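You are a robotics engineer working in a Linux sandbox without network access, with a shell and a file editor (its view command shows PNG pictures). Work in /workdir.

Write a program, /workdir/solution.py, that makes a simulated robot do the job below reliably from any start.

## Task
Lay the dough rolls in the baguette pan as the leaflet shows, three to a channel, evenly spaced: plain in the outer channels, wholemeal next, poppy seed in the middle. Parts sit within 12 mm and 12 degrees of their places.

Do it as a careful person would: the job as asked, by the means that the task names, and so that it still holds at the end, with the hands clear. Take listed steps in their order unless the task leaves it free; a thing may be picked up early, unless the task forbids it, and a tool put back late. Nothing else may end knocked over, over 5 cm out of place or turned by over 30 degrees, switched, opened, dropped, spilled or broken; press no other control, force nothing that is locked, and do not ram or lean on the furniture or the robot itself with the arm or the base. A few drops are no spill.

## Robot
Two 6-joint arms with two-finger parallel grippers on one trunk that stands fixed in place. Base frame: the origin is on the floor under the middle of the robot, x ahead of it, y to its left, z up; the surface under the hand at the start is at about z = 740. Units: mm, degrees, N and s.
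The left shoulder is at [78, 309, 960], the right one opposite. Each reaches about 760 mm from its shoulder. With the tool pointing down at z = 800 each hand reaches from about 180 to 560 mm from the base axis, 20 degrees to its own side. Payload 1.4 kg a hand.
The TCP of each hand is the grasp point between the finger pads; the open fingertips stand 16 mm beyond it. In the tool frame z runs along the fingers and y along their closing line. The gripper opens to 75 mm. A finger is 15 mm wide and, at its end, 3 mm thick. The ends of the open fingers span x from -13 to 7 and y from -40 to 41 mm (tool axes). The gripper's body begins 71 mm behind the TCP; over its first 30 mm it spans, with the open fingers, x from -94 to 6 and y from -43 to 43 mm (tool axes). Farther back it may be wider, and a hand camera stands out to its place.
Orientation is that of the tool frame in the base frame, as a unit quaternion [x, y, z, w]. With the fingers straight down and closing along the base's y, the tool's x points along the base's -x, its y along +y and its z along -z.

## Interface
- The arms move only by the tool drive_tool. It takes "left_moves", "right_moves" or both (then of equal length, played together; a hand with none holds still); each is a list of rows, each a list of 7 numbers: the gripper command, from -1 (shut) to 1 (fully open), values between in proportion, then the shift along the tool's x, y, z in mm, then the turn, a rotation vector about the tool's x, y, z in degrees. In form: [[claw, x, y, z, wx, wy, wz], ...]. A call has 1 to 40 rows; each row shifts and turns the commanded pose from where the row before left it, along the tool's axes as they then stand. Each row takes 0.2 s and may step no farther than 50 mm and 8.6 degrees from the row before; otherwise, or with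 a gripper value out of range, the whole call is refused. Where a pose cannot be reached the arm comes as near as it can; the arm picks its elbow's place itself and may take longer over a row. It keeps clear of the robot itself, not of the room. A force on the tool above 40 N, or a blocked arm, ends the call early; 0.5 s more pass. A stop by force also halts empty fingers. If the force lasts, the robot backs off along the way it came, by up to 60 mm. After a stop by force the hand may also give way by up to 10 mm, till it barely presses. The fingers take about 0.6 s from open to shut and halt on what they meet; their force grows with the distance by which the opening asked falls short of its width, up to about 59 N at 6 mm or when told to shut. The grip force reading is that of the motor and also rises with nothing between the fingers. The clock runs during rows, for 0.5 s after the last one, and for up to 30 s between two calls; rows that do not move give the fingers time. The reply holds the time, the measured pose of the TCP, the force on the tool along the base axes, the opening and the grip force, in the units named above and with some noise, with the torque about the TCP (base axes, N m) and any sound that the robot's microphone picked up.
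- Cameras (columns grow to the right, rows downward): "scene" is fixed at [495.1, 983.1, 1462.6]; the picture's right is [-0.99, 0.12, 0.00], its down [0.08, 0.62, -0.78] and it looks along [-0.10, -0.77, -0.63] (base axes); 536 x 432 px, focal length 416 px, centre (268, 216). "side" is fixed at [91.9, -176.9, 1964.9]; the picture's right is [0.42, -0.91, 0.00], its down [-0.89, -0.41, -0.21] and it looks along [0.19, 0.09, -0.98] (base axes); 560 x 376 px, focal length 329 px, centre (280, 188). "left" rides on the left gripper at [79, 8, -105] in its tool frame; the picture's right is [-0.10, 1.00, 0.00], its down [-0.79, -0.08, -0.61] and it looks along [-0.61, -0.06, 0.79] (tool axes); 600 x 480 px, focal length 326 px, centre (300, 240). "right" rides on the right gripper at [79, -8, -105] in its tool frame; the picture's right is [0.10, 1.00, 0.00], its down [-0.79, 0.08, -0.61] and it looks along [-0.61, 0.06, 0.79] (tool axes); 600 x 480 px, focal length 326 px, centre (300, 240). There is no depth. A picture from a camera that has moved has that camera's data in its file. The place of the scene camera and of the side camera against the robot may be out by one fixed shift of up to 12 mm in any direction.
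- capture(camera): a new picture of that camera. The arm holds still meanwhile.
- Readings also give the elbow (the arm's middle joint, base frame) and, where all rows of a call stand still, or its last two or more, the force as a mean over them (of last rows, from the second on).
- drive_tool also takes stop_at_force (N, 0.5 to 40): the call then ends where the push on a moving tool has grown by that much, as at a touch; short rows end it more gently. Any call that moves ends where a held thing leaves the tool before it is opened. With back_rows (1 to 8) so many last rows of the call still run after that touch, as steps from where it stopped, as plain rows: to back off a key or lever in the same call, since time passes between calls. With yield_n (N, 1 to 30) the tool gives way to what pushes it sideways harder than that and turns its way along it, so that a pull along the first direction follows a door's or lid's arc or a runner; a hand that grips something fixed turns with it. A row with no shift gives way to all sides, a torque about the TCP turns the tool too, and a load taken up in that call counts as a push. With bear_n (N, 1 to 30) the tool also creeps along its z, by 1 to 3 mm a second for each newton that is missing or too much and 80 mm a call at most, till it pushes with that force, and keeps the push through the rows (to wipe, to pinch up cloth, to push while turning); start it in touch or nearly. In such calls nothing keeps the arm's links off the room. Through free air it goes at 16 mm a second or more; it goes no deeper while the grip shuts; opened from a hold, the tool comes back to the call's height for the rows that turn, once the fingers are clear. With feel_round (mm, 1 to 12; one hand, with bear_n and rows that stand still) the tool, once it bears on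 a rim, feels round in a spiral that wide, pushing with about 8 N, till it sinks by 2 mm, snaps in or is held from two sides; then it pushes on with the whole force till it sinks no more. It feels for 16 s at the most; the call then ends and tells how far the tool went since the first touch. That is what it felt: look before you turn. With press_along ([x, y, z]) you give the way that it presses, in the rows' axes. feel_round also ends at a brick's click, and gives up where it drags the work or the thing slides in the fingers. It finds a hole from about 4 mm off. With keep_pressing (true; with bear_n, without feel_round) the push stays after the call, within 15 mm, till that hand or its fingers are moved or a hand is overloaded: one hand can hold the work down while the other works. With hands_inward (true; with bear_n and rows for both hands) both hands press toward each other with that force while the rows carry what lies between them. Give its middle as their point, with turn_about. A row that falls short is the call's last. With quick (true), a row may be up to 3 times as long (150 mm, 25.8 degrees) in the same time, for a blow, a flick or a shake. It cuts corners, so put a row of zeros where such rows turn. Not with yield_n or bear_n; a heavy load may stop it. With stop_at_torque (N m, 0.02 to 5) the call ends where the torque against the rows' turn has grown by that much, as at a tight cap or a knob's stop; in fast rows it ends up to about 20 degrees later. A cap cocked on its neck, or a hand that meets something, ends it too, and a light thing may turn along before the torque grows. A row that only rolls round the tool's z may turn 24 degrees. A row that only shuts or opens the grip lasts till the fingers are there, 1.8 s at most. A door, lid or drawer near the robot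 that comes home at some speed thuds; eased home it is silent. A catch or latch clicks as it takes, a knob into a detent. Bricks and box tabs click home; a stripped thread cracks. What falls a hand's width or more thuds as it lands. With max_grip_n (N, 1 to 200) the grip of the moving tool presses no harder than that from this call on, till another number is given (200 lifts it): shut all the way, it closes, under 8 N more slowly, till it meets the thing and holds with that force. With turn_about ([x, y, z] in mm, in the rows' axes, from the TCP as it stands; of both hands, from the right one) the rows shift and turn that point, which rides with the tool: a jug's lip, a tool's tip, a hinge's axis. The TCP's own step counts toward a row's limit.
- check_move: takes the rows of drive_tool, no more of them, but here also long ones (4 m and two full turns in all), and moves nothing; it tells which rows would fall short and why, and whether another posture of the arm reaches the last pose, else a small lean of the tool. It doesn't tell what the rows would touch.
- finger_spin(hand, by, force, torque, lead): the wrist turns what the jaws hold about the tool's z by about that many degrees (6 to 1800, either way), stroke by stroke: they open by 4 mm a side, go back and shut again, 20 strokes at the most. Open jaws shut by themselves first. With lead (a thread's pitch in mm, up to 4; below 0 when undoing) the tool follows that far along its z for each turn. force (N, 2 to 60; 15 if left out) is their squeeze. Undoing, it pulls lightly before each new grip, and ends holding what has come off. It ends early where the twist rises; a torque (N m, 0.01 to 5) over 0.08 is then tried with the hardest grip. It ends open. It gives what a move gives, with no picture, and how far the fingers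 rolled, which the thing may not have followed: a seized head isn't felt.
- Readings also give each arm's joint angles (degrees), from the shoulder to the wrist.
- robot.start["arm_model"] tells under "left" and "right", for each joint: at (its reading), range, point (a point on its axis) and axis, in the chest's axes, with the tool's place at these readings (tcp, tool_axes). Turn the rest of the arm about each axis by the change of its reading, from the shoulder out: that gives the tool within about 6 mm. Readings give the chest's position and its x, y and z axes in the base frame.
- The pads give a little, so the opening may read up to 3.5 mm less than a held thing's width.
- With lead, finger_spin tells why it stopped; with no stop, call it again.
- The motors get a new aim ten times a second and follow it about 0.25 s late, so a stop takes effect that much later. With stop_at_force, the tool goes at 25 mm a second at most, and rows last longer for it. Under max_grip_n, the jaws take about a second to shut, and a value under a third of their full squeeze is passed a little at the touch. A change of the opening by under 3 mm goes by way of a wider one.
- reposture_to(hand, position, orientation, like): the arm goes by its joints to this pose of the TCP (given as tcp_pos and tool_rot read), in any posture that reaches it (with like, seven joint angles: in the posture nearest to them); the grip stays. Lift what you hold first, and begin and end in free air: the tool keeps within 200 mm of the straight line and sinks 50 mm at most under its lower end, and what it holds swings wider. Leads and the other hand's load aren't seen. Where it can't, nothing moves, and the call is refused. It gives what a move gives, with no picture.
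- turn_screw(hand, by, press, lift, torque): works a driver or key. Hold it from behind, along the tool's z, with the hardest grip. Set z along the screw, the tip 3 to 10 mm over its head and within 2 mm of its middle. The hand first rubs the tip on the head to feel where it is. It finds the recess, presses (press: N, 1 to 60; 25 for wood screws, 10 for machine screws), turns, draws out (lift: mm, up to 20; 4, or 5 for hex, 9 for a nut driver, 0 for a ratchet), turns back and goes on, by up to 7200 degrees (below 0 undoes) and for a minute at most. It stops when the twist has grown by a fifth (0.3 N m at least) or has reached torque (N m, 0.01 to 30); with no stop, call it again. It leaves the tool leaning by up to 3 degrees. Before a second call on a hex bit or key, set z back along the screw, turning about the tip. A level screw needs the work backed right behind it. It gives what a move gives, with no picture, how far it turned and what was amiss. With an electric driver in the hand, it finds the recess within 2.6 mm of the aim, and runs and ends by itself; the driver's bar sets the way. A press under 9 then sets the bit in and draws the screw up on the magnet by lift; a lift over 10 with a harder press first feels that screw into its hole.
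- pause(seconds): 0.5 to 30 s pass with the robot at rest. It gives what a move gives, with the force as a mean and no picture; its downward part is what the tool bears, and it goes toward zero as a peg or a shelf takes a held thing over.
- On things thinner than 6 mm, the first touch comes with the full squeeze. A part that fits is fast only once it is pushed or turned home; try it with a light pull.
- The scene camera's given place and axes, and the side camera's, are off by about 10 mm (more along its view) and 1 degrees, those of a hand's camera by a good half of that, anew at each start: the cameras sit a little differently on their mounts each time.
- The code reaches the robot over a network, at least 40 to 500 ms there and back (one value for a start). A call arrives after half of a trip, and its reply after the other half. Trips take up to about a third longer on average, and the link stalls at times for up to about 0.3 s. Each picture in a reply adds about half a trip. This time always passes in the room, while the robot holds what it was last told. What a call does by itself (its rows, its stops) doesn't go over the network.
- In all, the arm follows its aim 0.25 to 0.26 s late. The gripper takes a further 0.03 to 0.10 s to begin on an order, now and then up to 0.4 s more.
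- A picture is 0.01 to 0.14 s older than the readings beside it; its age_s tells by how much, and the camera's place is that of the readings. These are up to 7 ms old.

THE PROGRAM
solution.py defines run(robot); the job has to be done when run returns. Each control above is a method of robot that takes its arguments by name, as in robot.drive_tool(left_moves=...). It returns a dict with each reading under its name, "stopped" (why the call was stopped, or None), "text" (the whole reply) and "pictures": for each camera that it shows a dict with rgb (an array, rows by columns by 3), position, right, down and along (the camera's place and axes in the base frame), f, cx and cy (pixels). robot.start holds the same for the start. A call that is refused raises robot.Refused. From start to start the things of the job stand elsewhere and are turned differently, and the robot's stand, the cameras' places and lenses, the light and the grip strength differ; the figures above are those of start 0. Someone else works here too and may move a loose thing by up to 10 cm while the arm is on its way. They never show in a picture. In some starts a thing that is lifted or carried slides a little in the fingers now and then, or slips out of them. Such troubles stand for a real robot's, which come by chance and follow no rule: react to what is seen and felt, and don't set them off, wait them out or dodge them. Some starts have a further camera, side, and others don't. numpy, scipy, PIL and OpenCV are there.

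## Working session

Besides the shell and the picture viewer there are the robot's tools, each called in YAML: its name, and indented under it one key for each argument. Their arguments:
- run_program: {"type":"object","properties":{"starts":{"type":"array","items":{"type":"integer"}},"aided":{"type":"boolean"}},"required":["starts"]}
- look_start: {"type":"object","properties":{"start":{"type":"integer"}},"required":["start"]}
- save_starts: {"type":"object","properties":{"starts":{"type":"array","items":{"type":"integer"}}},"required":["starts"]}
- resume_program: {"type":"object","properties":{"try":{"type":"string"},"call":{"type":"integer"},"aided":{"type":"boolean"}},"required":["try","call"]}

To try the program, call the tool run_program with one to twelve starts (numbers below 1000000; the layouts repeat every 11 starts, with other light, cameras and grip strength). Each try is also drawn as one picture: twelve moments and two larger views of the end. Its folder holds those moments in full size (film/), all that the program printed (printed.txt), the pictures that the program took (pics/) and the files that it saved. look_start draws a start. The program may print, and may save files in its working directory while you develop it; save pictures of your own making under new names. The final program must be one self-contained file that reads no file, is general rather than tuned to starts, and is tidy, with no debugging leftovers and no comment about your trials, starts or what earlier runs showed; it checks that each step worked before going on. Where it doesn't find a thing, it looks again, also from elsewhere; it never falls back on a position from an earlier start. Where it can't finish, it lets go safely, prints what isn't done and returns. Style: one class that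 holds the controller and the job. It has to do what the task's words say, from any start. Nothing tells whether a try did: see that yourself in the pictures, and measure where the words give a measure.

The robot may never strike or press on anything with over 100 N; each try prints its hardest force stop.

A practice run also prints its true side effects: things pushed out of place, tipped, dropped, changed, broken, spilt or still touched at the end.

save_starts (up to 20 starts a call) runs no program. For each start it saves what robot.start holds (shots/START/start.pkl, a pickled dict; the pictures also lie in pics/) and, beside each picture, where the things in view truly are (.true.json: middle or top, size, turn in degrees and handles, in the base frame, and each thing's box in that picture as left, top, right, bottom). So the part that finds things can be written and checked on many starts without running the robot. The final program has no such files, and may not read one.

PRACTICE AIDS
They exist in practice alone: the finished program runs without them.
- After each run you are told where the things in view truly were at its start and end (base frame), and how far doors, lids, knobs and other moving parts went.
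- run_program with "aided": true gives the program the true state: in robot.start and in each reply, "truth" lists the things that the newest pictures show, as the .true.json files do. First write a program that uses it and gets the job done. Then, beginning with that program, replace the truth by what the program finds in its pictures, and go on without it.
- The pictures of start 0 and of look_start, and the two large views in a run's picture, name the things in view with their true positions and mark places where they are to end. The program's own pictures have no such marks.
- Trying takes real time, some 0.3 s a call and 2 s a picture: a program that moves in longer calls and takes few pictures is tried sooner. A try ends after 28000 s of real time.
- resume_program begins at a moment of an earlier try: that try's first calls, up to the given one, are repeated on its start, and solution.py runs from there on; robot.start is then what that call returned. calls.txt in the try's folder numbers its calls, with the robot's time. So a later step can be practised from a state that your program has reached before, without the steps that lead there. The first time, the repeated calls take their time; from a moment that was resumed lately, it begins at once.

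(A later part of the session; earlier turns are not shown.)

run_program:
  starts: [0,5,7,8,10,1]
  aided: true

```text
start 0: the program ran to its end; ended at 296 s after 149 calls; force stops 0; side effects: none; picture: runs/031_start0/film.png
truly, at the start (base frame, mm): five channel baguette pan middle [380.0, -5.0, 757.0], turned -90.0 degrees; plain dough roll middle [238.0, 413.0, 767.0], turned -86.0 degrees; poppy seed dough roll middle [296.0, 414.0, 767.0], turned -88.0 degrees; wholemeal dough roll middle [354.0, 422.0, 767.0], turned -86.0 degrees; plain dough roll middle [413.0, 427.0, 767.0], turned -86.0 degrees; wholemeal dough roll middle [727.0, 319.0, 756.0], turned 67.0 degrees; wholemeal dough roll middle [494.0, 397.0, 767.0], turned 72.0 degrees; plain dough roll middle [588.0, 433.0, 767.0], turned -88.0 degrees; poppy seed dough roll middle [664.0, 514.0, 767.0], turned -65.0 degrees; wholemeal dough roll middle [220.0, -440.0, 767.0], turned 84.0 degrees; plain dough roll middle [284.0, -427.0, 767.0], turned -92.0 degrees; plain dough roll middle [343.0, -427.0, 767.0], turned -95.0 degrees; poppy seed dough roll middle [401.0, -435.0, 767.0], turned -96.0 degrees; wholemeal dough roll middle [460.0, -433.0, 767.0], turned -94.0 degrees; plain dough roll middle [518.0, -442.0, 767.0], turned -92.0 degrees; wholemeal dough roll middle [654.0, -407.0, 767.0], turned -51.0 degrees
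truly, at the end (base frame, mm): five channel baguette pan middle [380.0, -5.0, 757.0], turned -90.0 degrees; plain dough roll middle [238.0, 413.0, 767.0], turned -86.0 degrees; poppy seed dough roll middle [296.0, 414.0, 767.0], turned -88.0 degrees; wholemeal dough roll middle [355.0, 422.0, 767.0], turned -86.0 degrees; plain dough roll middle [413.0, 427.0, 767.0], turned -86.0 degrees; wholemeal dough roll middle [727.0, 319.0, 756.0], turned 67.0 degrees; wholemeal dough roll middle [494.0, 397.0, 767.0], turned 72.0 degrees; plain dough roll middle [537.0, 189.0, 761.0], turned 89.0 degrees; poppy seed dough roll middle [381.0, 186.0, 761.0], turned 90.0 degrees; wholemeal dough roll middle [220.0, -440.0, 767.0], turned 84.0 degrees; plain dough roll middle [284.0, -427.0, 767.0], turned -92.0 degrees; plain dough roll middle [343.0, -427.0, 767.0], turned -95.0 degrees; poppy seed dough roll middle [401.0, -435.0, 767.0], turned -96.0 degrees; wholemeal dough roll middle [460.0, -433.0, 767.0], turned -94.0 degrees; plain dough roll middle [518.0, -442.0, 767.0], turned -92.0 degrees; wholemeal dough roll middle [459.0, -198.0, 761.0], turned 90.0 degrees
Not done: no roll lies right in channel 1 at -190 mm, channel 1 at 0 mm, channel 2 at 190 mm, channel 2 at 0 mm, channel 3 at -190 mm, channel 3 at 0 mm, channel 4 at 190 mm, channel 4 at -190 mm, channel 4 at 0 mm, channel 5 at 190 mm, channel 5 at -190 mm, channel 5 at 0 mm

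start 5: the program ran to its end; ended at 458 s after 232 calls; force stops 0; side effects: none; picture: runs/031_start5/film.png
truly, at the start (base frame, mm): five channel baguette pan middle [380.0, -5.0, 757.0], turned -90.0 degrees; plain dough roll middle [221.0, 425.0, 767.0], turned -85.0 degrees; poppy seed dough roll middle [275.0, 399.0, 767.0], turned 94.0 degrees; wholemeal dough roll middle [338.0, 435.0, 767.0], turned -85.0 degrees; plain dough roll middle [396.0, 441.0, 767.0], turned -85.0 degrees; wholemeal dough roll middle [487.0, 404.0, 767.0], turned 91.0 degrees; wholemeal dough roll middle [742.0, 440.0, 756.0], turned 97.0 degrees; plain dough roll middle [572.0, 448.0, 767.0], turned -87.0 degrees; poppy seed dough roll middle [651.0, 507.0, 767.0], turned 88.0 degrees; wholemeal dough roll middle [192.0, -441.0, 767.0], turned 107.0 degrees; plain dough roll middle [274.0, -432.0, 767.0], turned -90.0 degrees; plain dough roll middle [333.0, -430.0, 767.0], turned -93.0 degrees; poppy seed dough roll middle [391.0, -435.0, 767.0], turned -93.0 degrees; wholemeal dough roll middle [450.0, -431.0, 767.0], turned -91.0 degrees; plain dough roll middle [508.0, -437.0, 767.0], turned -90.0 degrees; wholemeal dough roll middle [636.0, -415.0, 767.0], turned 117.0 degrees
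truly, at the end (base frame, mm): five channel baguette pan middle [380.0, -5.0, 757.0], turned -90.0 degrees; plain dough roll middle [213.0, 426.0, 767.0], turned -86.0 degrees; poppy seed dough roll middle [269.0, 400.0, 767.0], turned 93.0 degrees; wholemeal dough roll middle [330.0, 435.0, 767.0], turned -86.0 degrees; plain dough roll middle [389.0, 441.0, 767.0], turned -86.0 degrees; wholemeal dough roll middle [481.0, 404.0, 767.0], turned 91.0 degrees; wholemeal dough roll middle [457.0, 189.0, 759.0], turned -89.0 degrees; plain dough roll middle [564.0, 447.0, 767.0], turned -87.0 degrees; poppy seed dough roll middle [379.0, 185.0, 761.0], turned -91.0 degrees; wholemeal dough roll middle [192.0, -441.0, 767.0], turned 107.0 degrees; plain dough roll middle [274.0, -432.0, 767.0], turned -90.0 degrees; plain dough roll middle [333.0, -430.0, 767.0], turned -93.0 degrees; poppy seed dough roll middle [391.0, -435.0, 767.0], turned -93.0 degrees; wholemeal dough roll middle [450.0, -431.0, 767.0], turned -91.0 degrees; plain dough roll middle [508.0, -437.0, 767.0], turned -90.0 degrees; wholemeal dough roll middle [459.0, -199.0, 761.0], turned 89.0 degrees
Not done: no roll lies right in channel 1 at 190 mm, channel 1 at -190 mm, channel 1 at 0 mm, channel 2 at 0 mm, channel 3 at -190 mm, channel 3 at 0 mm, channel 4 at 190 mm, channel 4 at -190 mm, channel 4 at 0 mm, channel 5 at 190 mm, channel 5 at -190 mm, channel 5 at 0 mm

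start 7: the program ran to its end; ended at 702 s after 296 calls; force stops 0; side effects: none; picture: runs/031_start7/film.png
truly, at the start (base frame, mm): five channel baguette pan middle [380.0, 95.0, 757.0], turned -90.0 degrees; plain dough roll middle [235.0, 545.0, 767.0], turned -86.0 degrees; poppy seed dough roll middle [294.0, 546.0, 767.0], turned -89.0 degrees; wholemeal dough roll middle [352.0, 553.0, 767.0], turned -86.0 degrees; plain dough roll middle [411.0, 558.0, 767.0], turned -86.0 degrees; wholemeal dough roll middle [469.0, 552.0, 767.0], turned -88.0 degrees; wholemeal dough roll middle [528.0, 560.0, 767.0], turned -89.0 degrees; plain dough roll middle [586.0, 562.0, 767.0], turned -88.0 degrees; poppy seed dough roll middle [699.0, 538.0, 756.0], turned 86.0 degrees; wholemeal dough roll middle [229.0, -367.0, 767.0], turned -87.0 degrees; plain dough roll middle [288.0, -362.0, 767.0], turned -86.0 degrees; plain dough roll middle [346.0, -355.0, 767.0], turned -89.0 degrees; poppy seed dough roll middle [405.0, -357.0, 767.0], turned -90.0 degrees; wholemeal dough roll middle [463.0, -350.0, 767.0], turned -88.0 degrees; plain dough roll middle [747.0, -332.0, 752.0], turned -95.0 degrees; wholemeal dough roll middle [590.0, -317.0, 767.0], turned 105.0 degrees
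truly, at the end (base frame, mm): five channel baguette pan middle [380.0, 95.0, 757.0], turned -90.0 degrees; plain dough roll middle [232.0, 545.0, 767.0], turned -86.0 degrees; poppy seed dough roll middle [291.0, 546.0, 767.0], turned -89.0 degrees; wholemeal dough roll middle [349.0, 553.0, 767.0], turned -86.0 degrees; plain dough roll middle [408.0, 558.0, 767.0], turned -87.0 degrees; wholemeal dough roll middle [467.0, 552.0, 767.0], turned -88.0 degrees; wholemeal dough roll middle [525.0, 559.0, 767.0], turned -89.0 degrees; plain dough roll middle [535.0, 281.0, 761.0], turned -91.0 degrees; poppy seed dough roll middle [378.0, 285.0, 761.0], turned -93.0 degrees; wholemeal dough roll middle [229.0, -367.0, 767.0], turned -87.0 degrees; plain dough roll middle [288.0, -362.0, 767.0], turned -86.0 degrees; plain dough roll middle [346.0, -355.0, 767.0], turned -89.0 degrees; poppy seed dough roll middle [405.0, -357.0, 767.0], turned -90.0 degrees; wholemeal dough roll middle [463.0, -350.0, 767.0], turned -88.0 degrees; plain dough roll middle [537.0, -96.0, 761.0], turned 90.0 degrees; wholemeal dough roll middle [457.0, -97.0, 761.0], turned -91.0 degrees
Not done: no roll lies right in channel 1 at 0 mm, channel 2 at 190 mm, channel 2 at 0 mm, channel 3 at -190 mm, channel 3 at 0 mm, channel 4 at 190 mm, channel 4 at -190 mm, channel 4 at 0 mm, channel 5 at 190 mm, channel 5 at -190 mm, channel 5 at 0 mm

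start 8: the program ran to its end; ended at 463 s after 253 calls; force stops 0; side effects: none; picture: runs/031_start8/film.png
truly, at the start (base frame, mm): five channel baguette pan middle [430.0, 95.0, 757.0], turned -90.0 degrees; plain dough roll middle [261.0, 525.0, 767.0], turned 79.0 degrees; poppy seed dough roll middle [339.0, 500.0, 767.0], turned -88.0 degrees; wholemeal dough roll middle [397.0, 538.0, 767.0], turned -91.0 degrees; plain dough roll middle [459.0, 524.0, 767.0], turned -91.0 degrees; wholemeal dough roll middle [514.0, 528.0, 767.0], turned -92.0 degrees; wholemeal dough roll middle [763.0, 471.0, 756.0], turned 106.0 degrees; plain dough roll middle [631.0, 529.0, 767.0], turned -92.0 degrees; poppy seed dough roll middle [689.0, 525.0, 767.0], turned -92.0 degrees; wholemeal dough roll middle [275.0, -364.0, 767.0], turned -92.0 degrees; plain dough roll middle [334.0, -363.0, 767.0], turned -91.0 degrees; plain dough roll middle [393.0, -362.0, 767.0], turned -95.0 degrees; poppy seed dough roll middle [702.0, -423.0, 767.0], turned -75.0 degrees; wholemeal dough roll middle [509.0, -415.0, 767.0], turned 90.0 degrees; plain dough roll middle [568.0, -375.0, 767.0], turned -92.0 degrees; wholemeal dough roll middle [618.0, -446.0, 767.0], turned 91.0 degrees
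truly, at the end (base frame, mm): five channel baguette pan middle [430.0, 95.0, 757.0], turned -90.0 degrees; plain dough roll middle [259.0, 525.0, 767.0], turned 79.0 degrees; poppy seed dough roll middle [336.0, 500.0, 767.0], turned -88.0 degrees; wholemeal dough roll middle [395.0, 538.0, 767.0], turned -91.0 degrees; plain dough roll middle [456.0, 524.0, 767.0], turned -91.0 degrees; wholemeal dough roll middle [511.0, 528.0, 767.0], turned -92.0 degrees; wholemeal dough roll middle [770.0, 472.0, 756.0], turned 115.0 degrees; plain dough roll middle [585.0, 280.0, 761.0], turned -88.0 degrees; poppy seed dough roll middle [429.0, 284.0, 761.0], turned -91.0 degrees; wholemeal dough roll middle [275.0, -364.0, 767.0], turned -92.0 degrees; plain dough roll middle [334.0, -363.0, 767.0], turned -91.0 degrees; plain dough roll middle [393.0, -362.0, 767.0], turned -95.0 degrees; poppy seed dough roll middle [431.0, -94.0, 761.0], turned 89.0 degrees; wholemeal dough roll middle [509.0, -415.0, 767.0], turned 90.0 degrees; plain dough roll middle [568.0, -375.0, 767.0], turned -92.0 degrees; wholemeal dough roll middle [507.0, -94.0, 761.0], turned -92.0 degrees
Not done: no roll lies right in channel 1 at -190 mm, channel 1 at 0 mm, channel 2 at 190 mm, channel 2 at 0 mm, channel 3 at 0 mm, channel 4 at 190 mm, channel 4 at -190 mm, channel 4 at 0 mm, channel 5 at 190 mm, channel 5 at -190 mm, channel 5 at 0 mm

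start 10: the program ran to its end; ended at 922 s after 464 calls; force stops 1, the hardest at 40 N; side effects: none; picture: runs/031_start10/film.png
truly, at the start (base frame, mm): five channel baguette pan middle [430.0, -55.0, 757.0], turned -90.0 degrees; plain dough roll middle [241.0, 423.0, 767.0], turned 79.0 degrees; poppy seed dough roll middle [323.0, 364.0, 767.0], turned -92.0 degrees; wholemeal dough roll middle [382.0, 367.0, 767.0], turned -90.0 degrees; plain dough roll middle [440.0, 369.0, 767.0], turned -90.0 degrees; wholemeal dough roll middle [669.0, 421.0, 767.0], turned -96.0 degrees; wholemeal dough roll middle [767.0, 439.0, 756.0], turned 100.0 degrees; plain dough roll middle [583.0, 349.0, 767.0], turned 110.0 degrees; poppy seed dough roll middle [763.0, 244.0, 759.0], turned 159.0 degrees; wholemeal dough roll middle [278.0, -504.0, 767.0], turned -88.0 degrees; plain dough roll middle [337.0, -500.0, 767.0], turned -87.0 degrees; plain dough roll middle [395.0, -495.0, 767.0], turned -91.0 degrees; poppy seed dough roll middle [774.0, -457.0, 752.0], turned 118.0 degrees; wholemeal dough roll middle [463.0, -462.0, 767.0], turned 79.0 degrees; plain dough roll middle [576.0, -476.0, 767.0], turned 88.0 degrees; wholemeal dough roll middle [630.0, -496.0, 767.0], turned -89.0 degrees
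truly, at the end (base frame, mm): five channel baguette pan middle [430.0, -55.0, 757.0], turned -90.0 degrees; plain dough roll middle [242.0, 423.0, 767.0], turned 79.0 degrees; poppy seed dough roll middle [322.0, 364.0, 767.0], turned -92.0 degrees; wholemeal dough roll middle [381.0, 367.0, 767.0], turned -90.0 degrees; plain dough roll middle [437.0, 369.0, 767.0], turned -91.0 degrees; wholemeal dough roll middle [509.0, 139.0, 761.0], turned 90.0 degrees; wholemeal dough roll middle [509.0, -51.0, 761.0], turned 89.0 degrees; plain dough roll middle [587.0, 138.0, 761.0], turned 88.0 degrees; poppy seed dough roll middle [559.0, 365.0, 768.0], turned -93.0 degrees; wholemeal dough roll middle [278.0, -504.0, 767.0], turned -88.0 degrees; plain dough roll middle [337.0, -500.0, 767.0], turned -87.0 degrees; plain dough roll middle [396.0, -495.0, 767.0], turned -91.0 degrees; poppy seed dough roll middle [431.0, -247.0, 759.0], turned 91.0 degrees; wholemeal dough roll middle [463.0, -462.0, 767.0], turned 79.0 degrees; plain dough roll middle [587.0, -241.0, 761.0], turned 89.0 degrees; wholemeal dough roll middle [507.0, -245.0, 761.0], turned -90.0 degrees
Not done: no roll lies right in channel 1 at 0 mm, channel 3 at 190 mm, channel 3 at 0 mm, channel 4 at 190 mm, channel 4 at -190 mm, channel 4 at 0 mm, channel 5 at 190 mm, channel 5 at -190 mm, channel 5 at 0 mm

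start 1: the program ran to its end; ended at 437 s after 189 calls; force stops 0; side effects: none; picture: runs/031_start1/film.png
truly, at the start (base frame, mm): five channel baguette pan middle [429.0, 85.0, 757.0], turned -90.0 degrees; plain dough roll middle [277.0, 560.0, 767.0], turned -94.0 degrees; poppy seed dough roll middle [335.0, 554.0, 767.0], turned -96.0 degrees; wholemeal dough roll middle [394.0, 553.0, 767.0], turned -94.0 degrees; plain dough roll middle [453.0, 551.0, 767.0], turned -94.0 degrees; wholemeal dough roll middle [510.0, 538.0, 767.0], turned -95.0 degrees; wholemeal dough roll middle [569.0, 537.0, 767.0], turned -96.0 degrees; plain dough roll middle [758.0, 391.0, 756.0], turned -159.0 degrees; poppy seed dough roll middle [753.0, 596.0, 762.0], turned 17.0 degrees; wholemeal dough roll middle [274.0, -361.0, 767.0], turned -87.0 degrees; plain dough roll middle [332.0, -356.0, 767.0], turned -86.0 degrees; plain dough roll middle [390.0, -350.0, 767.0], turned -90.0 degrees; poppy seed dough roll middle [449.0, -352.0, 767.0], turned -90.0 degrees; wholemeal dough roll middle [507.0, -344.0, 767.0], turned -88.0 degrees; plain dough roll middle [586.0, -327.0, 767.0], turned -104.0 degrees; wholemeal dough roll middle [726.0, -346.0, 766.0], turned 9.0 degrees
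truly, at the end (base frame, mm): five channel baguette pan middle [429.0, 85.0, 757.0], turned -90.0 degrees; plain dough roll middle [278.0, 560.0, 767.0], turned -94.0 degrees; poppy seed dough roll middle [336.0, 554.0, 767.0], turned -96.0 degrees; wholemeal dough roll middle [394.0, 553.0, 767.0], turned -94.0 degrees; plain dough roll middle [453.0, 551.0, 767.0], turned -94.0 degrees; wholemeal dough roll middle [511.0, 538.0, 767.0], turned -95.0 degrees; wholemeal dough roll middle [569.0, 537.0, 767.0], turned -96.0 degrees; plain dough roll middle [586.0, 271.0, 761.0], turned -88.0 degrees; poppy seed dough roll middle [754.0, 597.0, 762.0], turned 17.0 degrees; wholemeal dough roll middle [274.0, -361.0, 767.0], turned -87.0 degrees; plain dough roll middle [332.0, -356.0, 767.0], turned -86.0 degrees; plain dough roll middle [390.0, -350.0, 767.0], turned -90.0 degrees; poppy seed dough roll middle [449.0, -352.0, 767.0], turned -90.0 degrees; wholemeal dough roll middle [507.0, -344.0, 767.0], turned -88.0 degrees; plain dough roll middle [583.0, -98.0, 761.0], turned -89.0 degrees; wholemeal dough roll middle [507.0, -91.0, 761.0], turned 89.0 degrees
Not done: no roll lies right in channel 1 at 0 mm, channel 2 at 190 mm, channel 2 at 0 mm, channel 3 at 190 mm, channel 3 at -190 mm, channel 3 at 0 mm, channel 4 at 190 mm, channel 4 at -190 mm, channel 4 at 0 mm, channel 5 at 190 mm, channel 5 at -190 mm, channel 5 at 0 mm
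```

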